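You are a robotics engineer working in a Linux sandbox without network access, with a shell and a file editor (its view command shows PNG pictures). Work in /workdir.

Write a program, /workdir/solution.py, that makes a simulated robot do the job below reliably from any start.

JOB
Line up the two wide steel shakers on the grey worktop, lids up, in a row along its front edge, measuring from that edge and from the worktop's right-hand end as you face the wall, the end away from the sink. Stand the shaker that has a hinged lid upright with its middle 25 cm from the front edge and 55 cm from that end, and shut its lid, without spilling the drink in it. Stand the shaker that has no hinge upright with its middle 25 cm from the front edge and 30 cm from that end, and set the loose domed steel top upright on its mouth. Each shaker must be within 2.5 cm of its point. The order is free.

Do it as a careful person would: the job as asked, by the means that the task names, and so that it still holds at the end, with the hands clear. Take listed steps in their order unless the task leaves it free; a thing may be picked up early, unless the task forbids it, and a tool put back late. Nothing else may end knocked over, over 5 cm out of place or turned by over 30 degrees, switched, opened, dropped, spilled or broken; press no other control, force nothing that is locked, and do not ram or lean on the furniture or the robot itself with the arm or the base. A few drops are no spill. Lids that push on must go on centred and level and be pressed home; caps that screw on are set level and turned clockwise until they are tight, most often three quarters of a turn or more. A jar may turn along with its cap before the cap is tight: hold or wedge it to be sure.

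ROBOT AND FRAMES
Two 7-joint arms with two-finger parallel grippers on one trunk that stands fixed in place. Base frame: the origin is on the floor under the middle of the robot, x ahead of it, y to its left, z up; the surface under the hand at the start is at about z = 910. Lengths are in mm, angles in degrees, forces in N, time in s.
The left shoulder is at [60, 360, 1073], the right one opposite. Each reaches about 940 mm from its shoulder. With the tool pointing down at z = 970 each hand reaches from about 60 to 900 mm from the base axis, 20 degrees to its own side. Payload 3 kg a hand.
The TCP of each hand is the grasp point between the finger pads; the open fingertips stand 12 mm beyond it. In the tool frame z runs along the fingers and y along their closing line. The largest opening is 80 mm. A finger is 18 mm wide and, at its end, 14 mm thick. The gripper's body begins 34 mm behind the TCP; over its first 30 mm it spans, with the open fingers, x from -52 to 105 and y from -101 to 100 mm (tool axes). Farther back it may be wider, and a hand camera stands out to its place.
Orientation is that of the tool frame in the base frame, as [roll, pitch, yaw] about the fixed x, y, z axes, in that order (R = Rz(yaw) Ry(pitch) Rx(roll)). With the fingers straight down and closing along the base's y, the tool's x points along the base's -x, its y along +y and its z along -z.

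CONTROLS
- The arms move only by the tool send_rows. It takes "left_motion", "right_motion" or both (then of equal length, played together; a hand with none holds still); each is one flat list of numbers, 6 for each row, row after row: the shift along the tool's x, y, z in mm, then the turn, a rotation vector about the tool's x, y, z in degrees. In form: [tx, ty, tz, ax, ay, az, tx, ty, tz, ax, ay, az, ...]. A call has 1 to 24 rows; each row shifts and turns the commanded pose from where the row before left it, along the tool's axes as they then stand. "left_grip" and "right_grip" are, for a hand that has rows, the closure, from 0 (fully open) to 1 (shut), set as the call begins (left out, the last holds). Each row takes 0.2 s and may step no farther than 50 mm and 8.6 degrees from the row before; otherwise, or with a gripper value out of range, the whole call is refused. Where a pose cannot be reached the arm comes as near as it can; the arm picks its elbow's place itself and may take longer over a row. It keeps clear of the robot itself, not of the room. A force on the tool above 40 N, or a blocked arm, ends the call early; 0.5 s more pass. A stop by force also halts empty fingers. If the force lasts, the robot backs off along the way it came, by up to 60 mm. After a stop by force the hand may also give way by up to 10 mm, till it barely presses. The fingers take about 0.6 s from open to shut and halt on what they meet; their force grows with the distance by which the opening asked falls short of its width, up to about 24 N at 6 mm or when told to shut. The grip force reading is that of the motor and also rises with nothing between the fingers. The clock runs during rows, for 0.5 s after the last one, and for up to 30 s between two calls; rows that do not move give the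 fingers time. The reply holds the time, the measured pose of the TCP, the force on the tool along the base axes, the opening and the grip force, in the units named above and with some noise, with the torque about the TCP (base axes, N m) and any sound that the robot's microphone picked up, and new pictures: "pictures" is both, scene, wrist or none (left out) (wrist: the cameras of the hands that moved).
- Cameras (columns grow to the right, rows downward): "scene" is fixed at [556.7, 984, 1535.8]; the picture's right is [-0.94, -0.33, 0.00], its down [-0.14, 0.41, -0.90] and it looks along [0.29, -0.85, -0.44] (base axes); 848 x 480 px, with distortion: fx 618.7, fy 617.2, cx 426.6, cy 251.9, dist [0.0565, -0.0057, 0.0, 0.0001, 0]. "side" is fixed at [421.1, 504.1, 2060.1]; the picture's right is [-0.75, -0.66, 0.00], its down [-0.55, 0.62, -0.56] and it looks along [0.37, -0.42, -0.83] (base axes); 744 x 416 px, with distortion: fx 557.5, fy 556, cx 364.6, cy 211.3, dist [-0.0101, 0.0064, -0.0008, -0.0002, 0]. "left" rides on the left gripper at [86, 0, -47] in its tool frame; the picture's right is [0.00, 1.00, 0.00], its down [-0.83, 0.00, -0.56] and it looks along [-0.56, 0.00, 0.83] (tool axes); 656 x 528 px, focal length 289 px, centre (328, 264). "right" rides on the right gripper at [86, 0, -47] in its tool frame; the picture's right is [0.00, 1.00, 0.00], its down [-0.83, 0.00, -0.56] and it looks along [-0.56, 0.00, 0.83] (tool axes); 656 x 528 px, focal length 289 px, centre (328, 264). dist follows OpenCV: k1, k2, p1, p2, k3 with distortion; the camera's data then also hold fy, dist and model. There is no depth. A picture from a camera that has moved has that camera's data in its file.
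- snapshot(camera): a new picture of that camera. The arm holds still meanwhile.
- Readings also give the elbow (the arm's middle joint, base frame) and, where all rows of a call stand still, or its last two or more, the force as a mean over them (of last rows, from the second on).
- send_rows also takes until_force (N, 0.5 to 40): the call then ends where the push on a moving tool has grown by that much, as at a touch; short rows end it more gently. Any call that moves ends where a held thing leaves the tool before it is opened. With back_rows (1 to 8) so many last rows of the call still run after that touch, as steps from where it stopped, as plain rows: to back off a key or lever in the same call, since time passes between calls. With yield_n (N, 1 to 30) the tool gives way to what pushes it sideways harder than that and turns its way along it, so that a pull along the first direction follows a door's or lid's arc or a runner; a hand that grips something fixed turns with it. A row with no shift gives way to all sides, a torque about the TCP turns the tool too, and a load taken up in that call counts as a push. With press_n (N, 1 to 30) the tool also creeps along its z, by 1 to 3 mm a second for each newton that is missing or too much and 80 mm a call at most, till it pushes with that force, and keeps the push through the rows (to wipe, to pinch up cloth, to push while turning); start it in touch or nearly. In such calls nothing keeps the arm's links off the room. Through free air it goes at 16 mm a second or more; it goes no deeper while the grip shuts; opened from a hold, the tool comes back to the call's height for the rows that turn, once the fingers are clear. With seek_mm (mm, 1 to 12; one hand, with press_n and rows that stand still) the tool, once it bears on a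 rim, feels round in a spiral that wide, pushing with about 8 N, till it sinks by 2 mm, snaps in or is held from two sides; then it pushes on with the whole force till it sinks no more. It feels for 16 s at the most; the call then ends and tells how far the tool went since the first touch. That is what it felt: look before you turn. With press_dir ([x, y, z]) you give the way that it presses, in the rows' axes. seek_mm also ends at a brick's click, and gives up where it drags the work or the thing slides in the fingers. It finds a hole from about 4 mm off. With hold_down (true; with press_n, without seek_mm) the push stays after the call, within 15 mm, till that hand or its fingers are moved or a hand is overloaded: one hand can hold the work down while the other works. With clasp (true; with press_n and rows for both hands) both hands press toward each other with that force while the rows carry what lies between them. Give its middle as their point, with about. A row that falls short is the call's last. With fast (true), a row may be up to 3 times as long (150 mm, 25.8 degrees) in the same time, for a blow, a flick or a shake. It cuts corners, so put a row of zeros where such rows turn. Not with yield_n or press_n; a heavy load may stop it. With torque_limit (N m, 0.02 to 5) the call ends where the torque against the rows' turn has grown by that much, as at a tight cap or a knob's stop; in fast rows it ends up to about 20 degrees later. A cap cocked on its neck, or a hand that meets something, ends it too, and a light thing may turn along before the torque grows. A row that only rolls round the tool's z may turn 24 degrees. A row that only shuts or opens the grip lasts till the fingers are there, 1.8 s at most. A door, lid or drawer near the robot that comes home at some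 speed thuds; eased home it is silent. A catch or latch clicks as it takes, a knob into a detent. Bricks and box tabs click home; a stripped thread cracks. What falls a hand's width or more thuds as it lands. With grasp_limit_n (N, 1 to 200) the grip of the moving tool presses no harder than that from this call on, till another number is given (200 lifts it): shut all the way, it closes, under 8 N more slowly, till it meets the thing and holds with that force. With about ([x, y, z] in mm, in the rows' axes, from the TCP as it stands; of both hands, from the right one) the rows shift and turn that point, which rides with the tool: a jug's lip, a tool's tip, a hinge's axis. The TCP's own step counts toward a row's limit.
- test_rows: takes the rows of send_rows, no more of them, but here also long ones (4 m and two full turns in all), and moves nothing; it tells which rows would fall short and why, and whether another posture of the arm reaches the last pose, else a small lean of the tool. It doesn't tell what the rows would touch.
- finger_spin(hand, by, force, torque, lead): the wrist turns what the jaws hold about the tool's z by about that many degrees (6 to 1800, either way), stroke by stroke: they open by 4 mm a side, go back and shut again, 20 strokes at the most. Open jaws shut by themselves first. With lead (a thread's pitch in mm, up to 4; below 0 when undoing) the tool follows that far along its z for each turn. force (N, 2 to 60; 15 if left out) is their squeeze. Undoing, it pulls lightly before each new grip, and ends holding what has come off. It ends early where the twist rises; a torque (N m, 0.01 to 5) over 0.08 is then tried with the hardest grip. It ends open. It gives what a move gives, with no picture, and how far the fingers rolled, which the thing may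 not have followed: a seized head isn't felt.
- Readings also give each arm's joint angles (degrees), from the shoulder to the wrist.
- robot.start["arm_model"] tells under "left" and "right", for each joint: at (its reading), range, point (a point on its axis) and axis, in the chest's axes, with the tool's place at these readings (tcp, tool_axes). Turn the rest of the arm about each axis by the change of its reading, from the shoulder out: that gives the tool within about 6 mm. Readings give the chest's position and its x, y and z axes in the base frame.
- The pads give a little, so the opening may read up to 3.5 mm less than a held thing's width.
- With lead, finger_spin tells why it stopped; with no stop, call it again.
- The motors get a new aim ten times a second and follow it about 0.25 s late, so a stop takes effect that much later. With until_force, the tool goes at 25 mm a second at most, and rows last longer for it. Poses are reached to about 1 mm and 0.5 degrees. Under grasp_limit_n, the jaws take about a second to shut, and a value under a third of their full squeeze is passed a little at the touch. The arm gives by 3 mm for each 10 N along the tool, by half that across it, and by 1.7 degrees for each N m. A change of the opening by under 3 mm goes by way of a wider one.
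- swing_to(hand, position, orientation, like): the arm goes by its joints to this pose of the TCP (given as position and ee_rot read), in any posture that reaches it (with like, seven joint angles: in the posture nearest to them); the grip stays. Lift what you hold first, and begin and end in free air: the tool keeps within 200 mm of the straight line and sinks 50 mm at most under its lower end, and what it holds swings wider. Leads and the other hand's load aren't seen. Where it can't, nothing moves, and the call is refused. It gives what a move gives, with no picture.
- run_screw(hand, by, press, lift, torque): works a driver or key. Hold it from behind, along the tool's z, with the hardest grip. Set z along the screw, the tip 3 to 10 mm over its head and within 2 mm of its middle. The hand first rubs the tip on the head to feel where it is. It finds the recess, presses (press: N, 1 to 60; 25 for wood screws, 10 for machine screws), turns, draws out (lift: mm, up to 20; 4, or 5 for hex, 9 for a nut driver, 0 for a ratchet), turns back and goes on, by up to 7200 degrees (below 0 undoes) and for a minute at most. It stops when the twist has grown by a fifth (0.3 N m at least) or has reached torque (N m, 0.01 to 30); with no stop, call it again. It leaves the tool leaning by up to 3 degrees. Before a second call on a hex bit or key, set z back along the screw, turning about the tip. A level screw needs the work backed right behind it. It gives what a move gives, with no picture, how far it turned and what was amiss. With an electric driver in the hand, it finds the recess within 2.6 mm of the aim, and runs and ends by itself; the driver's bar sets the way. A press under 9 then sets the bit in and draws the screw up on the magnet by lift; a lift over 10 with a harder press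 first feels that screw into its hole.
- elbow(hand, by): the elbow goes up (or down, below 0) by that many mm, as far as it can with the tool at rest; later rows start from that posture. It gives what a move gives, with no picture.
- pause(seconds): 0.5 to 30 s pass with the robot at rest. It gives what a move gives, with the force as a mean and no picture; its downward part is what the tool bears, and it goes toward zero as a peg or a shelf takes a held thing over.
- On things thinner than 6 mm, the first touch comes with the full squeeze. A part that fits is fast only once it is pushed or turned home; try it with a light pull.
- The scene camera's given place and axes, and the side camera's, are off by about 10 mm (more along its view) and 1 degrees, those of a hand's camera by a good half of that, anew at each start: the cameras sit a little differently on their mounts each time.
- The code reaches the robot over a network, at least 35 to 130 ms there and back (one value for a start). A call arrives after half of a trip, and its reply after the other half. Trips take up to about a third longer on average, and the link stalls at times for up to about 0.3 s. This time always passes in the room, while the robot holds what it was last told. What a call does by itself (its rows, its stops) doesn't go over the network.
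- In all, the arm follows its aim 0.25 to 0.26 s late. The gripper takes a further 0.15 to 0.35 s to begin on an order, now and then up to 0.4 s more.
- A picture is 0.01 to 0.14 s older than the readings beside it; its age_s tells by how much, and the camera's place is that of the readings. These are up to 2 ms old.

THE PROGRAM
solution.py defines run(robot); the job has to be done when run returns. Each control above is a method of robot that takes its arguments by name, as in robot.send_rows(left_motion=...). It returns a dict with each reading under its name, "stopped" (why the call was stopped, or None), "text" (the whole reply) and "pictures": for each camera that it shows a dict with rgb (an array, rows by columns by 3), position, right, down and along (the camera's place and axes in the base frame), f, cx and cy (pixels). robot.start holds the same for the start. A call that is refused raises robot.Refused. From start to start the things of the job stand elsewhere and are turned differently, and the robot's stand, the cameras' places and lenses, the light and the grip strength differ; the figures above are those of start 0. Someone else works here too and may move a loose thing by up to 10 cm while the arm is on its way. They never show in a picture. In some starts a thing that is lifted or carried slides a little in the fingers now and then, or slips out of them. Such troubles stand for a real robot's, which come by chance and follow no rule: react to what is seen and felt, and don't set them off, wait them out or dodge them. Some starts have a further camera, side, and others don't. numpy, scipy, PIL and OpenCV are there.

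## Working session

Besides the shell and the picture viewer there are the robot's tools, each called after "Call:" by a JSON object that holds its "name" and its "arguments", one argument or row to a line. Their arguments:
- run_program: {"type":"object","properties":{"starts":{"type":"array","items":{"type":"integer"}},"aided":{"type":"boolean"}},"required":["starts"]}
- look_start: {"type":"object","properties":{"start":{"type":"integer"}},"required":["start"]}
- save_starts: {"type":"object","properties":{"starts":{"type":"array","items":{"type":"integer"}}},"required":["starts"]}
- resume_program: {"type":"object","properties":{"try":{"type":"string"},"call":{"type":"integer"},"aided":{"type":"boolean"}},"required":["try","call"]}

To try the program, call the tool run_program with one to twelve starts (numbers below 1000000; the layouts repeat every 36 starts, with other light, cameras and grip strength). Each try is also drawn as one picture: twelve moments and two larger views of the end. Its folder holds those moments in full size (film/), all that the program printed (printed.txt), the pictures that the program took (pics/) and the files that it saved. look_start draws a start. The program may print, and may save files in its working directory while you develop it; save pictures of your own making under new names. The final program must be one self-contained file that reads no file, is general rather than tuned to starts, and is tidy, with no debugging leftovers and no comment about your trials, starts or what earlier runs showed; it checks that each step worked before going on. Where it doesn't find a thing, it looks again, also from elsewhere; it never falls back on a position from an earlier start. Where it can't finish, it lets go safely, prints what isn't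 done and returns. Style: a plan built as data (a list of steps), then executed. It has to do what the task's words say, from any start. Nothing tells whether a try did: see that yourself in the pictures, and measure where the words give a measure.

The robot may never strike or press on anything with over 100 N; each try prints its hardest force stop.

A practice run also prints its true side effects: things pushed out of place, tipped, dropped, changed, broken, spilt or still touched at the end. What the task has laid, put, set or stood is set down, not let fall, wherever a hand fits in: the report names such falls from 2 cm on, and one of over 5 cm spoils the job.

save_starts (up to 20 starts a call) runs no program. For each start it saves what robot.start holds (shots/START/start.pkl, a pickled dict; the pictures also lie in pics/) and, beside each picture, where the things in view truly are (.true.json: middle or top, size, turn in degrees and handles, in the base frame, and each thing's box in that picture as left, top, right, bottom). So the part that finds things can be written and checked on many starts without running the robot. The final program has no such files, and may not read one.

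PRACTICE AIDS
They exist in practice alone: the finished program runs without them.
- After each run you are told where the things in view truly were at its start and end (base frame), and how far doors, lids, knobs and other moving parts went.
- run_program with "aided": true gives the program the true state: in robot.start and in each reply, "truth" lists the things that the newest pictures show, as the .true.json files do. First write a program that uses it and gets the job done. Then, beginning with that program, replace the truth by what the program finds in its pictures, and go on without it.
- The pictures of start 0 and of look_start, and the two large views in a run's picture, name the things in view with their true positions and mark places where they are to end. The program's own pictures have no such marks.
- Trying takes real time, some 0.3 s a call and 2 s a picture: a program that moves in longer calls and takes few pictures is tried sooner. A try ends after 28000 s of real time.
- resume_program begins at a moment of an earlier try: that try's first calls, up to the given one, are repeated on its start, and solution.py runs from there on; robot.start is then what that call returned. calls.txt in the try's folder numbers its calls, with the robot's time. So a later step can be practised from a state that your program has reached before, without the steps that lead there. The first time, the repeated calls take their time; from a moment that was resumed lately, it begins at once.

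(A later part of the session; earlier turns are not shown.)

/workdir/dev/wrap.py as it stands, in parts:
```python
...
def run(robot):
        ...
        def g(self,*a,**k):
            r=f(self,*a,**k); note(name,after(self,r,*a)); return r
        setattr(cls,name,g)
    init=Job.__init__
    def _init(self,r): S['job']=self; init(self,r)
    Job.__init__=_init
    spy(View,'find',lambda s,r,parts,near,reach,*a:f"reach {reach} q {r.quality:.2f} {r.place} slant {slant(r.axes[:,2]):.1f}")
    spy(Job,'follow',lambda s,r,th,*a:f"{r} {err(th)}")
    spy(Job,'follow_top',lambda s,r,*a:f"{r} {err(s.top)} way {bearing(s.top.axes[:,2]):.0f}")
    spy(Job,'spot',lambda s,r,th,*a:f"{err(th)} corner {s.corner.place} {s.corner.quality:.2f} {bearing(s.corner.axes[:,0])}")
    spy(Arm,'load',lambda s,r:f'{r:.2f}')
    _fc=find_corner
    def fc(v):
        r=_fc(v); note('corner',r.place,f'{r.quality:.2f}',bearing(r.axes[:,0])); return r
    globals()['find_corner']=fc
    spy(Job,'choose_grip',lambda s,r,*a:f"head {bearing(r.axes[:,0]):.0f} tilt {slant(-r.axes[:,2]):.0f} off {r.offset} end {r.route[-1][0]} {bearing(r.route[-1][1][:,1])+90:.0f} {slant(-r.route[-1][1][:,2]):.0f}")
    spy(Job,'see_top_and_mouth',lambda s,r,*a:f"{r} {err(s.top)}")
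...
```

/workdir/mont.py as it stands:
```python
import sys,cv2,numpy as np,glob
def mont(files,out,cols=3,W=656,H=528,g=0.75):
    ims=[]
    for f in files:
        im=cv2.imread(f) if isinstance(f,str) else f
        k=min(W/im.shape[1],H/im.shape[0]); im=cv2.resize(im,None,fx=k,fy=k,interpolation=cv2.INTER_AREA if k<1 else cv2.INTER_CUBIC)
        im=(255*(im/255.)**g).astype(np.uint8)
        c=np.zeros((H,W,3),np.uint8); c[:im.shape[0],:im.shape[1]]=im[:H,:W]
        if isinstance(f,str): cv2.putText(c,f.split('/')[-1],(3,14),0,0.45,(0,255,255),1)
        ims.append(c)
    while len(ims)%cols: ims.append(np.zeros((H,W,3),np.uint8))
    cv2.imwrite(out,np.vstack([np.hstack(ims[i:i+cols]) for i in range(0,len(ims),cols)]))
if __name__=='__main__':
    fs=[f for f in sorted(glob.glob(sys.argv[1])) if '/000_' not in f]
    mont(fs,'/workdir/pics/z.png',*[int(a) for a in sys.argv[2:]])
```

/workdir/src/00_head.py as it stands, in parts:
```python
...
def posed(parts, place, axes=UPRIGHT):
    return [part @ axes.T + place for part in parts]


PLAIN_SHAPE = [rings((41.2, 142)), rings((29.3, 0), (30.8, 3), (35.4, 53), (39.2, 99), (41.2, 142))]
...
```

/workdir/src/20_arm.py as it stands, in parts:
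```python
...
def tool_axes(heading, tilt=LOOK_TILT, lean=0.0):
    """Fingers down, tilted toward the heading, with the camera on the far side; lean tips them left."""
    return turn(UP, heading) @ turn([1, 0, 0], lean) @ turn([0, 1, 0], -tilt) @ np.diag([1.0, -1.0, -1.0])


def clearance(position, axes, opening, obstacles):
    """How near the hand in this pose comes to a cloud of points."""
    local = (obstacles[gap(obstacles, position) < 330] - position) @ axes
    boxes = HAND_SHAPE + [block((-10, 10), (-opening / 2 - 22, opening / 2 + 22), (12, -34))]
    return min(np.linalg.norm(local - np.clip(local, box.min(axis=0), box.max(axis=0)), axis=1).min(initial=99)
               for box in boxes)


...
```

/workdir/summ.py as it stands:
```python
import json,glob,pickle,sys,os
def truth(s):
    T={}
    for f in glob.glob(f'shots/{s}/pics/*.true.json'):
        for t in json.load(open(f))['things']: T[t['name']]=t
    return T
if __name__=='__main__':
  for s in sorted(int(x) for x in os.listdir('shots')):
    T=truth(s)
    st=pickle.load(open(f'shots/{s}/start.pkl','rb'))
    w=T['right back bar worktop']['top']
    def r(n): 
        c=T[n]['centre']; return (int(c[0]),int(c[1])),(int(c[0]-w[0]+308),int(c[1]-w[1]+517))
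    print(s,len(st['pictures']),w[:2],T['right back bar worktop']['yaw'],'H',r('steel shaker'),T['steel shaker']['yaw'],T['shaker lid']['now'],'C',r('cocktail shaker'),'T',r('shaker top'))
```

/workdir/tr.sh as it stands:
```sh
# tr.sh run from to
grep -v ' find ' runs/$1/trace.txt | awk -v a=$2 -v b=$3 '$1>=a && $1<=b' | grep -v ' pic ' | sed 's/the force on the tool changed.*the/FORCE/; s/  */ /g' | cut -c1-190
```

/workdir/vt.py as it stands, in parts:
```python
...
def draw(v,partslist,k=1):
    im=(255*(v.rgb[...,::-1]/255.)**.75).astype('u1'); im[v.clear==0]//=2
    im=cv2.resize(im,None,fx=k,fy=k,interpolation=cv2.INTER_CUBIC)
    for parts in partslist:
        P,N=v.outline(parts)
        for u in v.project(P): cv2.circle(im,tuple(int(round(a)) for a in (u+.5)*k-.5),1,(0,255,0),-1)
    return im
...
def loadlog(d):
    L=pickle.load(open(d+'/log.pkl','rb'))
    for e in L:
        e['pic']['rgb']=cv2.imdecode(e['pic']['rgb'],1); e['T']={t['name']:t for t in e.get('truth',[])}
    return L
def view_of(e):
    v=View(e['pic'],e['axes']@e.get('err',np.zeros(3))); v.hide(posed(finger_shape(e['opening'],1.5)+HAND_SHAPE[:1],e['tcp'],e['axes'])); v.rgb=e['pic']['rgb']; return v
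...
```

Call:
{"name": "run_program", "arguments": {
  "starts": [200,201,202,203,204,206,207,209],
  "aided": true
}}

```text
start 200: the program ran to its end; ended at 540 s after 153 calls; force stops 0; side effects: cocktail shaker lid on the floor; picture: runs/019_start200/film.png
truly, at the start (base frame, mm): steel shaker middle [862.0, 200.0, 993.0], turned 0.0 degrees; right back bar worktop top [838.0, 17.0, 910.0], turned -90.0 degrees; shaker lid middle [862.0, 271.0, 1122.0], turned to 115.2 degrees (shut 0.0, open 120.0); cocktail shaker middle [770.0, -85.0, 981.0], turned 17.0 degrees; shaker top middle [729.0, -331.0, 956.0], turned -2.0 degrees
truly, at the end (base frame, mm): steel shaker middle [779.0, 49.0, 993.0], turned -3.0 degrees; right back bar worktop top [838.0, 17.0, 910.0], turned -90.0 degrees; shaker lid middle [779.0, 48.0, 1080.0], turned to -0.0 degrees (shut 0.0, open 120.0); cocktail shaker middle [781.0, -196.0, 981.0], turned 21.0 degrees; shaker top middle [677.0, -783.0, 34.0], turned -134.0 degrees
truly, parts that move: shaker lid turns from 0 (shut) to 120 (open) degrees: 115.2 at the start, -0 to 115.4 on the way, -0 at the end; spray bottle trigger turns from 0 (shut) to 20 (open) degrees: -0 at the start, -0 to -0 on the way, -0 at the end
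THROW 70
THROW 212
THROW 201
have the domed top upright: there is no way to grip the domed top
have the domed top upright: there is no way to grip the domed top
have the domed top upright: there is no way to grip the domed top
have the domed top upright: there is no way to grip the domed top
have the domed top upright: there is no way to grip the domed top
have room round the domed top if it has fallen: the right hand fell short
have room round the domed top if it has fallen: the right hand fell short
have room round the domed top if it has fallen: the right hand fell short
have the domed top upright: there is no way to grip the domed top
have the domed top upright: there is no way to grip the domed top
have room round the domed top if it has fallen: the right hand fell short
have the domed top upright: the right hand fell short
have the domed top upright: there is no way to grip the domed top
have the domed top upright: the right hand fell short
set the domed top on the plain shaker: the domed top lies on its side
set the domed top on the plain shaker: the domed top lies on its side
set the domed top on the plain shaker: the domed top lies on its side
set the domed top on the plain shaker: the domed top lies on its side
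set the domed top on the plain shaker: the domed top lies on its side
set the domed top on the plain shaker: the domed top lies on its side
set the domed top on the plain shaker: the domed top lies on its side
have the domed top out of the plain shaker's way: the right hand fell short
have the domed top out of the plain shaker's way: the right hand fell short
Not done: have room round the domed top if it has fallen
Not done: have the domed top upright
Not done: set the domed top on the plain shaker

start 201: the program ran to its end; ended at 284 s after 150 calls; force stops 0; side effects: none; picture: runs/019_start201/film.png
truly, at the start (base frame, mm): steel shaker middle [922.0, 250.0, 993.0], turned 0.0 degrees; right back bar worktop top [888.0, 67.0, 910.0], turned -90.0 degrees; shaker lid middle [922.0, 321.0, 1122.0], turned to 115.2 degrees (shut 0.0, open 120.0); cocktail shaker middle [758.0, -37.0, 981.0], turned 49.0 degrees; shaker top middle [802.0, -300.0, 956.0], turned 0.0 degrees
truly, at the end (base frame, mm): steel shaker middle [830.0, 100.0, 993.0], turned -4.0 degrees; right back bar worktop top [888.0, 67.0, 910.0], turned -90.0 degrees; shaker lid middle [830.0, 99.0, 1080.0], turned to -0.0 degrees (shut 0.0, open 120.0); cocktail shaker middle [829.0, -145.0, 981.0], turned 50.0 degrees; shaker top middle [907.0, -176.0, 956.0], turned 13.0 degrees
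truly, parts that move: shaker lid turns from 0 (shut) to 120 (open) degrees: 115.2 at the start, -0 to 115.9 on the way, -0 at the end; spray bottle trigger turns from 0 (shut) to 20 (open) degrees: -0 at the start, -0 to -0 on the way, -0 at the end
THROW 304
set the domed top on the plain shaker: the right hand was stopped in row 2 (right hand): the force on the tool changed by as much as was asked; the commanded pose now lies on the row's line, as far along as the tool got
set the domed top on the plain shaker: the domed top is no longer under the hand
set the domed top on the plain shaker: there is no way to grip the domed top
set the domed top on the plain shaker: there is no way to grip the domed top
set the domed top on the plain shaker: there is no way to grip the domed top
set the domed top on the plain shaker: there is no way to grip the domed top
set the domed top on the plain shaker: there is no way to grip the domed top
set the domed top on the plain shaker: there is no way to grip the domed top
set the domed top on the plain shaker: there is no way to grip the domed top
Not done: set the domed top on the plain shaker

start 202: the program ran to its end; ended at 473 s after 207 calls; force stops 0; side effects: none; picture: runs/019_start202/film.png
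truly, at the start (base frame, mm): steel shaker middle [881.0, 150.0, 993.0], turned 0.0 degrees; right back bar worktop top [838.0, -33.0, 910.0], turned -90.0 degrees; shaker lid middle [881.0, 221.0, 1122.0], turned to 115.2 degrees (shut 0.0, open 120.0); cocktail shaker middle [741.0, -119.0, 981.0], turned -105.0 degrees; shaker top middle [761.0, -400.0, 956.0], turned 0.0 degrees
truly, at the end (base frame, mm): steel shaker middle [782.0, -2.0, 993.0], turned -3.0 degrees; right back bar worktop top [838.0, -33.0, 910.0], turned -90.0 degrees; shaker lid middle [782.0, -4.0, 1080.0], turned to -0.0 degrees (shut 0.0, open 120.0); cocktail shaker middle [779.0, -252.0, 981.0], turned -119.0 degrees; shaker top middle [924.0, -236.0, 944.0], turned 29.0 degrees
truly, parts that move: shaker lid turns from 0 (shut) to 120 (open) degrees: 115.2 at the start, -0 to 115.5 on the way, -0 at the end; spray bottle trigger turns from 0 (shut) to 20 (open) degrees: -0 at the start, -0 to -0 on the way, -0 at the end
THROW 70
have the domed top upright: there is no way to grip the domed top
have the domed top upright: there is no way to grip the domed top
have the domed top upright: there is no way to grip the domed top
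have the domed top upright: there is no way to grip the domed top
have the domed top upright: there is no way to grip the domed top
have the domed top upright: there is no way to grip the domed top
have the domed top upright: there is no way to grip the domed top
have the domed top upright: there is no way to grip the domed top
have the domed top upright: there is no way to grip the domed top
have the domed top upright: there is no way to grip the domed top
set the domed top on the plain shaker: the domed top lies on its side
set the domed top on the plain shaker: the domed top lies on its side
set the domed top on the plain shaker: the domed top lies on its side
set the domed top on the plain shaker: the domed top lies on its side
set the domed top on the plain shaker: the domed top lies on its side
set the domed top on the plain shaker: the domed top lies on its side
set the domed top on the plain shaker: the domed top lies on its side
set the domed top on the plain shaker: the domed top lies on its side
set the domed top on the plain shaker: the domed top lies on its side
Not done: have room round the domed top if it has fallen
Not done: have the domed top upright
Not done: set the domed top on the plain shaker

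start 203: the program ran to its end; ended at 301 s after 126 calls; force stops 0; side effects: none; picture: runs/019_start203/film.png
truly, at the start (base frame, mm): steel shaker middle [915.0, 203.0, 993.0], turned 4.0 degrees; right back bar worktop top [838.0, 17.0, 910.0], turned -90.0 degrees; shaker lid middle [910.0, 274.0, 1122.0], turned to 115.2 degrees (shut 0.0, open 120.0); cocktail shaker middle [768.0, -86.0, 981.0], turned -21.0 degrees; shaker top middle [788.0, -348.0, 956.0], turned -99.0 degrees
truly, at the end (base frame, mm): steel shaker middle [779.0, 46.0, 993.0], turned 1.0 degrees; right back bar worktop top [838.0, 17.0, 910.0], turned -90.0 degrees; shaker lid middle [780.0, 45.0, 1080.0], turned to -0.0 degrees (shut 0.0, open 120.0); cocktail shaker middle [782.0, -205.0, 981.0], turned -25.0 degrees; shaker top middle [781.0, -204.0, 1088.0], turned -167.0 degrees
truly, parts that move: shaker lid turns from 0 (shut) to 120 (open) degrees: 115.2 at the start, -0 to 115.8 on the way, -0 at the end; spray bottle trigger turns from 0 (shut) to 20 (open) degrees: -0 at the start, -0 to -0 on the way, -0 at the end
stand the plain shaker on its point: the plain shaker is no longer under the hand
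THROW 294

start 204: the program ran to its end; ended at 259 s after 136 calls; force stops 0; side effects: cocktail shaker lid was dropped, not set down; picture: runs/019_start204/film.png
truly, at the start (base frame, mm): steel shaker middle [884.0, 250.0, 993.0], turned 0.0 degrees; right back bar worktop top [838.0, 67.0, 910.0], turned -90.0 degrees; shaker lid middle [884.0, 321.0, 1122.0], turned to 115.2 degrees (shut 0.0, open 120.0); cocktail shaker middle [719.0, -32.0, 981.0], turned 154.0 degrees; shaker top middle [761.0, -288.0, 956.0], turned -25.0 degrees
truly, at the end (base frame, mm): steel shaker middle [780.0, 97.0, 993.0], turned -2.0 degrees; right back bar worktop top [838.0, 67.0, 910.0], turned -90.0 degrees; shaker lid middle [780.0, 96.0, 1080.0], turned to -0.0 degrees (shut 0.0, open 120.0); cocktail shaker middle [780.0, -153.0, 981.0], turned 152.0 degrees; shaker top middle [834.0, -325.0, 944.0], turned -128.0 degrees
truly, parts that move: shaker lid turns from 0 (shut) to 120 (open) degrees: 115.2 at the start, -0 to 115.3 on the way, -0 at the end; spray bottle trigger turns from 0 (shut) to 20 (open) degrees: -0 at the start, -0 to -0 on the way, -0 at the end
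THROW 83
have the domed top upright: there is no way to grip the domed top
have the domed top upright: there is no way to grip the domed top
have the domed top upright: there is no way to grip the domed top
have the domed top upright: there is no way to grip the domed top
have the domed top upright: there is no way to grip the domed top
have the domed top upright: there is no way to grip the domed top
have the domed top upright: there is no way to grip the domed top
have the domed top upright: there is no way to grip the domed top
have the domed top upright: there is no way to grip the domed top
have the domed top upright: there is no way to grip the domed top
set the domed top on the plain shaker: the domed top lies on its side
set the domed top on the plain shaker: the domed top lies on its side
set the domed top on the plain shaker: the domed top lies on its side
set the domed top on the plain shaker: the domed top lies on its side
set the domed top on the plain shaker: the domed top lies on its side
set the domed top on the plain shaker: the domed top lies on its side
set the domed top on the plain shaker: the domed top lies on its side
set the domed top on the plain shaker: the domed top lies on its side
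set the domed top on the plain shaker: the domed top lies on its side
Not done: have the domed top upright
Not done: set the domed top on the plain shaker

start 206: the program ran to its end; ended at 621 s after 278 calls; force stops 0; side effects: cocktail shaker lid was dropped, not set down; picture: runs/019_start206/film.png
truly, at the start (base frame, mm): steel shaker middle [897.0, 200.0, 993.0], turned 0.0 degrees; right back bar worktop top [838.0, 17.0, 910.0], turned -90.0 degrees; shaker lid middle [897.0, 271.0, 1122.0], turned to 115.2 degrees (shut 0.0, open 120.0); cocktail shaker middle [801.0, -63.0, 981.0], turned 162.0 degrees; shaker top middle [848.0, -358.0, 956.0], turned -180.0 degrees
truly, at the end (base frame, mm): steel shaker middle [780.0, 52.0, 993.0], turned -2.0 degrees; right back bar worktop top [838.0, 17.0, 910.0], turned -90.0 degrees; shaker lid middle [780.0, 51.0, 1080.0], turned to -0.0 degrees (shut 0.0, open 120.0); cocktail shaker middle [780.0, -200.0, 981.0], turned -164.0 degrees; shaker top middle [848.0, -329.0, 944.0], turned 85.0 degrees
truly, parts that move: shaker lid turns from 0 (shut) to 120 (open) degrees: 115.2 at the start, -0 to 115.2 on the way, -0 at the end; spray bottle trigger turns from 0 (shut) to 20 (open) degrees: -0 at the start, -0 to -0 on the way, -0 at the end; glasswasher start button slides from 0 (shut) to 2 (open) mm: -0 at the start, -0 to -0 on the way, -0 at the end
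THROW 258
THROW 4
THROW 96
THROW 81
have the domed top upright: there is no way to grip the domed top
have the domed top upright: there is no way to grip the domed top
have the domed top upright: there is no way to grip the domed top
have the domed top upright: there is no way to grip the domed top
have the domed top upright: there is no way to grip the domed top
have the domed top upright: there is no way to grip the domed top
have the domed top upright: there is no way to grip the domed top
have the domed top upright: there is no way to grip the domed top
have the domed top upright: there is no way to grip the domed top
have the domed top upright: there is no way to grip the domed top
set the domed top on the plain shaker: the domed top lies on its side
set the domed top on the plain shaker: the domed top lies on its side
set the domed top on the plain shaker: the domed top lies on its side
set the domed top on the plain shaker: the domed top lies on its side
set the domed top on the plain shaker: the domed top lies on its side
set the domed top on the plain shaker: the domed top lies on its side
Not done: have room round the domed top if it has fallen
Not done: have the domed top upright
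Not done: set the domed top on the plain shaker

start 207: the program ran to its end; ended at 443 s after 296 calls; force stops 0; side effects: none; picture: runs/019_start207/film.png
truly, at the start (base frame, mm): steel shaker middle [860.0, 150.0, 993.0], turned 0.0 degrees; right back bar worktop top [838.0, -33.0, 910.0], turned -90.0 degrees; shaker lid middle [860.0, 221.0, 1122.0], turned to 115.2 degrees (shut 0.0, open 120.0); cocktail shaker middle [770.0, -130.0, 981.0], turned 22.0 degrees; shaker top middle [757.0, -371.0, 956.0], turned -68.0 degrees
truly, at the end (base frame, mm): steel shaker middle [778.0, 1.0, 993.0], turned -11.0 degrees; right back bar worktop top [838.0, -33.0, 910.0], turned -90.0 degrees; shaker lid middle [778.0, 0.0, 1080.0], turned to -0.0 degrees (shut 0.0, open 120.0); cocktail shaker middle [778.0, -247.0, 981.0], turned 21.0 degrees; shaker top middle [838.0, -333.0, 956.0], turned -58.0 degrees
truly, parts that move: shaker lid turns from 0 (shut) to 120 (open) degrees: 115.2 at the start, -0 to 119.7 on the way, -0 at the end; spray bottle trigger turns from 0 (shut) to 20 (open) degrees: -0 at the start, -0 to -0 on the way, -0 at the end
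THROW 106
THROW 347
set the domed top on the plain shaker: the right hand was stopped in row 2 (right hand): the force on the tool changed by as much as was asked; the commanded pose now lies on the row's line, as far along as the tool got
set the domed top on the plain shaker: the right hand was stopped in row 3 (right hand): the force on the tool changed by as much as was asked; the commanded pose now lies on the row's line, as far along as the tool got
set the domed top on the plain shaker: the right hand was stopped in row 3 (right hand): the force on the tool changed by as much as was asked; the commanded pose now lies on the row's line, as far along as the tool got
set the domed top on the plain shaker: the right hand was stopped in row 3 (right hand): the force on the tool changed by as much as was asked; the commanded pose now lies on the row's line, as far along as the tool got
set the domed top on the plain shaker: the right hand was stopped in row 3 (right hand): the force on the tool changed by as much as was asked; the commanded pose now lies on the row's line, as far along as the tool got
set the domed top on the plain shaker: the right hand was stopped in row 3 (right hand): the force on the tool changed by as much as was asked; the commanded pose now lies on the row's line, as far along as the tool got
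set the domed top on the plain shaker: the right hand was stopped in row 3 (right hand): the force on the tool changed by as much as was asked; the commanded pose now lies on the row's line, as far along as the tool got
set the domed top on the plain shaker: the right hand was stopped in row 3 (right hand): the force on the tool changed by as much as was asked; the commanded pose now lies on the row's line, as far along as the tool got
Not done: set the domed top on the plain shaker

start 209: the program ran to its end; ended at 276 s after 116 calls; force stops 0; side effects: none; picture: runs/019_start209/film.png
truly, at the start (base frame, mm): steel shaker middle [899.0, 250.0, 993.0], turned 0.0 degrees; right back bar worktop top [838.0, 67.0, 910.0], turned -90.0 degrees; shaker lid middle [899.0, 321.0, 1122.0], turned to 115.2 degrees (shut 0.0, open 120.0); cocktail shaker middle [769.0, -30.0, 981.0], turned -34.0 degrees; shaker top middle [771.0, -289.0, 956.0], turned -122.0 degrees
truly, at the end (base frame, mm): steel shaker middle [783.0, 99.0, 993.0], turned -6.0 degrees; right back bar worktop top [838.0, 67.0, 910.0], turned -90.0 degrees; shaker lid middle [783.0, 97.0, 1080.0], turned to -0.0 degrees (shut 0.0, open 120.0); cocktail shaker middle [778.0, -151.0, 981.0], turned -29.0 degrees; shaker top middle [778.0, -151.0, 1088.0], turned 157.0 degrees
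truly, parts that move: shaker lid turns from 0 (shut) to 120 (open) degrees: 115.2 at the start, -0 to 116.1 on the way, -0 at the end; spray bottle trigger turns from 0 (shut) to 20 (open) degrees: -0 at the start, -0 to -0 on the way, -0 at the end
THROW 303
```

```bash
cd /workdir && for s in 200 201 202 203 204 206 207 209; do echo "== $s"; awk '/THROW/{f=1} f' runs/019_start$s/trace.txt | grep -E 'THROW|follow_top|choose_grip|stopped|spot' | sed 's/the force on the tool changed.*/FORCE/; s/  */ /g; s/follow_top //; s/domed top //; s/ F \[.* w / w /; s/off \[[^]]*\]//' | cut -c1-150 | head -13; done
```

```text
== 200
 177.2 PRINT THROW 70
 183.4 True [ 657.9 -335.7 910. ] slant 0.0 ERR [-0.1 -1.7 0.2] true tilt 0 way 0
 191.6 choose_grip head 0 tilt 34  end [ 780.8 -197.1 1139. ] 0 34
 211.2 PRINT THROW 212
 218.1 True [ 785.8 -398.2 910. ] slant 0.0 ERR [-1.2 -1.2 0.2] true tilt 0 way 0
 227.0 choose_grip head 0 tilt 34  end [ 780.8 -196.9 1139. ] 0 34
 246.9 PRINT THROW 201
 253.5 True [ 803.4 -564.3 955.8] slant 104.0 ERR [205. 203. 910.6] true tilt 104 way -60
 267.1 True [ 836.5 -664.2 955.8] slant 104.0 ERR [185.6 82.3 910.6] true tilt 104 way -54
 281.6 True [ 858.7 -727.2 955.8] slant 104.0 ERR [205.3 17.6 910.6] true tilt 104 way -58
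 293.7 True [ 866.3 -764.4 955.8] slant 104.0 ERR [211.3 -20.5 910.6] true tilt 104 way -61
 308.8 True [ 860.2 -783.2 955.8] slant 104.0 ERR [203.9 -40.1 910.6] true tilt 104 way -63
 324.0 False [ 860.2 -783.2 955.8] slant 104.0 ERR [203.9 -40.1 910.6] true tilt 104 way -63
== 201
 178.4 PRINT THROW 304
 184.9 True [ 898.3 -232. 910. ] slant 0.0 ERR [-1.7 -0. 0.2] true tilt 0 way 0
 187.4 choose_grip head 50 tilt 41  end [ 828.6 -144.7 1139. ] 50 41
 200.4 move r 6 [899.1, -232.1, 1019.7] [-180. -41. 50.] w 80.1 stopped in row 2 (right hand): FORCE
 200.4 PRINT set the on the plain shaker: the right hand was stopped in row 2 (right hand): FORCE
 205.3 True [ 898.6 -231.8 910. ] slant 0.0 ERR [-1.4 0.2 0.2] true tilt 0 way 0
 207.8 choose_grip head 50 tilt 41  end [ 828.3 -144.9 1139. ] 50 41
 224.5 True [ 904.7 -175.6 910. ] slant 0.0 ERR [-2.3 0.4 0.2] true tilt 0 way 0
 235.8 True [ 905.2 -174.8 910. ] slant 0.0 ERR [-1.8 1.2 0.2] true tilt 0 way 0
 241.5 True [ 905.2 -175.1 910. ] slant 0.0 ERR [-1.8 0.9 0.2] true tilt 0 way 0
 246.9 True [ 905.1 -174.7 910. ] slant 0.0 ERR [-1.9 1.3 0.2] true tilt 0 way 0
 252.0 True [ 905.3 -175.1 910. ] slant 0.0 ERR [-1.7 0.9 0.2] true tilt 0 way 0
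 256.3 True [ 905.1 -174.3 910. ] slant 0.0 ERR [-1.9 1.7 0.2] true tilt 0 way 0
== 202
 175.6 PRINT THROW 70
 182.5 False [ 704.6 -371.5 910. ] slant 0.0 ERR [-219.4 -135.5 12.2] true tilt 104 way 0
 191.3 True [ 913.7 -191.1 955.8] slant 104.0 ERR [5.8 3. 0.6] true tilt 104 way -69
 200.5 choose_grip head 3 tilt 27  end [ 643.4 -399.1 1061. ] 5 27
 226.7 move r 7 [642.5, -397.8, 1036.4] [-175. -27. 3.] w 4.9 stopped in row 5 (right hand): FORCE
 233.5 True [ 912. -193.9 955.8] slant 104.0 ERR [3.9 0.1 0.6] true tilt 104 way -69
 240.8 True [ 911.6 -193.6 955.8] slant 104.0 ERR [3.2 0.4 0.6] true tilt 104 way -70
 243.9 True [ 911.7 -193.8 955.8] slant 104.0 ERR [3.3 0.1 0.6] true tilt 104 way -70
 246.5 True [ 911.9 -193.9 955.8] slant 104.0 ERR [ 3.3 -0.1 0.6] true tilt 104 way -70
 248.5 True [ 911.5 -194. 955.8] slant 104.0 ERR [3.3 0. 0.6] true tilt 104 way -69
 250.7 True [ 911.5 -193.9 955.8] slant 104.0 ERR [3.4 0.2 0.6] true tilt 104 way -69
 252.9 True [ 911.9 -193.7 955.8] slant 104.0 ERR [3.3 0.2 0.6] true tilt 104 way -70
 255.6 True [ 911.9 -193.8 955.8] slant 104.0 ERR [3.3 0. 0.6] true tilt 104 way -70
== 203
 197.5 PRINT THROW 294
 204.2 True [ 777.4 -390.3 955.8] slant 104.0 ERR [ 1.6 -1. 0.6] true tilt 104 way -162
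 207.4 choose_grip head 18 tilt 48  end [ 638. -314. 1005.] -45 45
 233.3 move r 10 [638.2, -314.9, 988.6] [-179. 45. -44.] w 46.2 stopped in row 8 (right hand): FORCE
 241.6 True [ 638.1 -318.1 910. ] slant 0.0 ERR [ 0.1 -4.1 0.2] true tilt 0 way 0
 244.8 choose_grip head 0 tilt 34  end [ 782.6 -208.2 1139. ] 0 34
 276.3 move r 22 [780.2, -207.6, 1121.3] [180. -34. 0.] w 45.1 stopped in row 16 (right hand): FORCE
 279.6 move r 10 [782.9, -205.5, 1121.5] [180. -34. 0.] w 45.1 stopped in row 5 (right hand): FORCE
 283.7 move r 10 [779.4, -203.8, 1111.9] [180. -34. 0.] w 45.2 stopped in row 9 (right hand): FORCE
 289.4 True [ 779.5 -207.2 1042. ] slant 0.0 ERR [-1.5 -3.2 0.2] true tilt 0 way 0
 291.1 True [ 779.8 -207. 1042. ] slant 0.0 ERR [-1.2 -3. 0.2] true tilt 0 way 0
== 204
 177.9 PRINT THROW 83
 189.2 True [ 791.8 -322.5 955.8] slant 104.0 ERR [ 2.5 -2. 0.6] true tilt 104 way -6
 194.0 True [ 791.1 -321.8 955.8] slant 104.0 ERR [ 1.7 -2. 0.6] true tilt 104 way -7
 198.9 True [ 791.2 -321.9 955.8] slant 104.0 ERR [ 1.7 -2.1 0.6] true tilt 104 way -7
 203.9 True [ 791.1 -321.8 955.8] slant 104.0 ERR [ 1.7 -1.8 0.6] true tilt 104 way -7
 209.3 True [ 791.2 -322.2 955.8] slant 104.0 ERR [ 1.8 -2.2 0.6] true tilt 104 way -7
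 214.3 True [ 791.2 -322. 955.8] slant 104.0 ERR [ 1.8 -2.2 0.6] true tilt 104 way -7
 219.3 True [ 790.9 -321.8 955.8] slant 104.0 ERR [ 1.5 -1.9 0.6] true tilt 104 way -7
 224.2 True [ 791.2 -321.5 955.8] slant 104.0 ERR [ 1.8 -1.5 0.6] true tilt 104 way -6
 229.2 True [ 791.2 -322. 955.8] slant 104.0 ERR [ 1.8 -2.1 0.6] true tilt 104 way -6
 234.3 True [ 791.2 -321.8 955.8] slant 104.0 ERR [ 1.7 -1.9 0.6] true tilt 104 way -6
 239.3 True [ 791. -321.9 955.8] slant 104.0 ERR [ 1.6 -2.1 0.6] true tilt 104 way -7
 245.7 True [ 791.2 -321.8 955.8] slant 104.0 ERR [ 1.8 -1.9 0.6] true tilt 104 way -7
== 206
 183.2 PRINT THROW 258
 189.9 True [ 804.8 -343.1 910. ] slant 0.0 ERR [-1.2 2.9 0.2] true tilt 0 way 0
 192.7 choose_grip head 20 tilt 34  end [ 778.9 -191.5 1139. ] 20 34
 211.7 PRINT THROW 4
 218.2 True [ 712.2 -321.5 910. ] slant 0.0 ERR [0.2 2.5 0.2] true tilt 0 way 0
 226.5 choose_grip head 7 tilt 27  end [ 774.6 -158.9 1061. ] 5 27
 246.6 move r 7 [773.9, -159.8, 1037.2] [175. -27. 7.] w 4.7 stopped in row 5 (right hand): FORCE
 253.2 True [ 711.2 -321.3 910. ] slant 0.0 ERR [-0.8 2.7 0.2] true tilt 0 way 0
 255.9 choose_grip head 0 tilt 34  end [ 779.8 -194.4 1139. ] 0 34
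 275.5 PRINT THROW 96
 288.2 True [ 737.9 -379.2 910. ] slant 0.0 ERR [-1.1 2.8 0.2] true tilt 0 way 0
 291.7 choose_grip head 0 tilt 34  end [ 779.5 -194.1 1139. ] 0 34
 311.2 PRINT THROW 81
== 207
 200.6 PRINT THROW 106
 206.7 True [ 706.2 -434.1 910. ] slant 0.0 ERR [0.2 0.9 0.2] true tilt 0 way 0
 209.8 choose_grip head 0 tilt 34  end [ 779.2 -247.2 1139. ] 0 34
 228.6 PRINT THROW 347
 235.3 True [ 838.1 -331.8 910. ] slant 0.0 ERR [0.1 1.2 0.2] true tilt 0 way 0
 252.1 choose_grip head 50 tilt 41  end [ 778.6 -246.7 1139. ] 50 41
 266.0 move r 6 [839.0, -332.3, 1018.3] [-180. -41. 50.] w 79.9 stopped in row 2 (right hand): FORCE
 266.0 PRINT set the on the plain shaker: the right hand was stopped in row 2 (right hand): FORCE
 270.7 True [ 838.4 -331.7 910. ] slant 0.0 ERR [0.4 1.3 0.2] true tilt 0 way 0
 273.7 choose_grip head 50 tilt 41  end [ 778.8 -246.7 1139. ] 50 41
 287.6 move r 6 [838.2, -332.6, 1017.6] [-180. -41. 50.] w 79.9 stopped in row 3 (right hand): FORCE
 287.6 PRINT set the on the plain shaker: the right hand was stopped in row 3 (right hand): FORCE
 292.4 True [ 838.4 -331.5 910. ] slant 0.0 ERR [0.4 1.5 0.2] true tilt 0 way 0
== 209
 178.8 PRINT THROW 303
 185.4 True [ 710.6 -288.6 955.8] slant 104.0 ERR [-1.2 -1.8 0.6] true tilt 104 way -147
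 188.1 choose_grip head 33 tilt 48  end [ 638. -260. 1005.] -45 45
 216.2 move r 9 [638.3, -260.9, 991.1] [180. 45. -45.] w 45.1 stopped in row 7 (right hand): FORCE
 224.5 True [ 643.9 -266.5 910. ] slant 0.0 ERR [-2.1 -0.5 0.2] true tilt 0 way 0
 227.4 choose_grip head 0 tilt 34  end [ 778.1 -151.3 1139. ] 0 34
 259.6 move r 23 [778.1, -150.1, 1114.0] [180. -34. -0.] w 45.5 stopped in row 21 (right hand): FORCE
 264.9 True [ 775.7 -151.6 1042. ] slant 0.0 ERR [-2.3 -0.6 0.2] true tilt 0 way 0
 266.6 True [ 775.9 -151.6 1042. ] slant 0.0 ERR [-2.1 -0.6 0.2] true tilt 0 way 0
```

```bash
cd /workdir && sh tr.sh 019_start207 252 275; sh tr.sh 019_start201 187 203; cat > /tmp/c.py <<'E'
from vt import *
from mont import mont
C=np.vstack(posed(PLAIN_SHAPE,np.array([778,-247,910.])))
for z in (1100,1060,1040,1026,1018,1000,982): print(z,clearance(np.array([838.4,-332,z]),tool_axes(50,41),80,C))
L=loadlog('runs/019_start207'); e=min(L,key=lambda e:abs(e['t']-263)); print(e['t'],e['tag'])
mont([draw(view_of(e),[])],'pics/z.png',1,656,528,1)
E
PYTHONPATH=. python3 /tmp/c.py; ls runs/019_start207/film
```

```text
 252.1 move r 5 [734.3, -245.9, 1221.9] [180. -34. 0.] F [0.1, 0.6, 0.6] T [-0.01, 0.02, 0.0] w 79.9 
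 252.1 follow True plain shaker [ 778.6 -246.7 910. ] slant 0.0 ERR [0.6 1.3 0. ] true tilt 0
 252.1 choose_grip head 50 tilt 41 off [ 0. 0. 72.] end [ 778.6 -246.7 1139. ] 50 41
 256.1 move r 8 [835.7, -334.3, 1219.1] [180. -41. 50.] F [-0.4, 0.7, 0.1] T [-0.01, -0.01, 0.03] w 79.9 
 264.5 move r 9 [837.8, -330.9, 1028.1] [180. -41. 50.] F [-0.3, -0.5, -0.6] T [0.03, 0.0, -0.03] w 79.9 
 264.5 follow True domed top [ 838.5 -332.6 910. ] slant 0.0 ERR [0.5 0.4 0.2] true tilt 0
 266.0 move r 6 [839.0, -332.3, 1018.3] [-180. -41. 50.] F [-0.7, -0.1, 1.2] T [0.01, 0.0, 0.02] w 79.9 stopped in row 2 (right hand): FORCE 
 266.0 PRINT set the domed top on the plain shaker: the right hand was stopped in row 2 (right hand): FORCE tool got
 268.5 move r 10 [841.0, -333.3, 1219.1] [-180. -41. 50.] F [-0.6, -0.2, -0.2] T [-0.03, -0.03, -0.01] w 79.9 
 270.7 move r 8 [792.3, -334.6, 1220.7] [180. -34. -0.] F [0.5, -0.4, -1.3] T [0.01, 0.03, -0.02] w 79.9 
 270.7 follow_top True domed top [ 838.4 -331.7 910. ] slant 0.0 ERR [0.4 1.3 0.2] true tilt 0 way 0
 273.7 move r 4 [733.3, -247.0, 1219.0] [-180. -34. 0.] F [1.1, -0.7, -0.1] T [-0.02, -0.01, -0.02] w 79.9 
 273.7 follow True plain shaker [ 778.8 -246.7 910. ] slant 0.0 ERR [0.8 1.3 0. ] true tilt 0
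 273.7 choose_grip head 50 tilt 41 off [ 0. 0. 72.] end [ 778.8 -246.7 1139. ] 50 41
 187.4 move r 4 [782.6, -144.7, 1218.3] [-180. -34. -0.] F [0.0, 0.1, -0.3] T [-0.02, 0.01, 0.01] w 80.1 
 187.4 follow True plain shaker [ 828.6 -144.7 910. ] slant 0.0 ERR [-0.4 0.3 0. ] true tilt 0
 187.4 choose_grip head 50 tilt 41 off [ 0. 0. 72.] end [ 828.6 -144.7 1139. ] 50 41
 190.5 move r 8 [875.0, -237.0, 1221.7] [-180. -41. 50.] F [0.8, -0.6, 0.0] T [0.01, -0.01, 0.0] w 80.1 
 199.1 move r 9 [899.2, -231.3, 1026.3] [180. -41. 50.] F [-0.2, 0.4, 0.1] T [0.04, 0.03, 0.01] w 80.1 
 199.1 follow True domed top [ 898.9 -232.5 910. ] slant 0.0 ERR [-1.1 -0.5 0.2] true tilt 0
 200.4 move r 6 [899.1, -232.1, 1019.7] [-180. -41. 50.] F [0.6, -0.1, 0.0] T [0.0, 0.0, 0.0] w 80.1 stopped in row 2 (right hand): FORCE 
 200.4 PRINT set the domed top on the plain shaker: the right hand was stopped in row 2 (right hand): FORCE tool got
 203.0 move r 10 [872.2, -237.2, 1220.5] [180. -41. 50.] F [-0.1, -0.2, -0.8] T [0.01, -0.01, 0.02] w 80.1 
00_0s.png
01_22s.png
02_61s.png
03_85s.png
04_104s.png
05_132s.png
06_163s.png
07_207s.png
08_252s.png
09_308s.png
10_396s.png
11_443s.pngTraceback (most recent call last):
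  File "/tmp/c.py", line 1, in <module>
    from vt import *
  File "/workdir/vt.py", line 1, in <module>
    import pickle,glob,json,time,numpy as np,cv2,os
ModuleNotFoundError: No module named 'cv2'
```

```bash
cd /workdir && cp /tmp/c.py t17.py && python3 t17.py
```

```text
1100 32.87379620565674
1060 1.5661503618321717
1040 3.88582781072552
1026 4.595321119168876
1018 0.0
1000 0.9728720333768024
982 5.152729596927138
264.5 take
```

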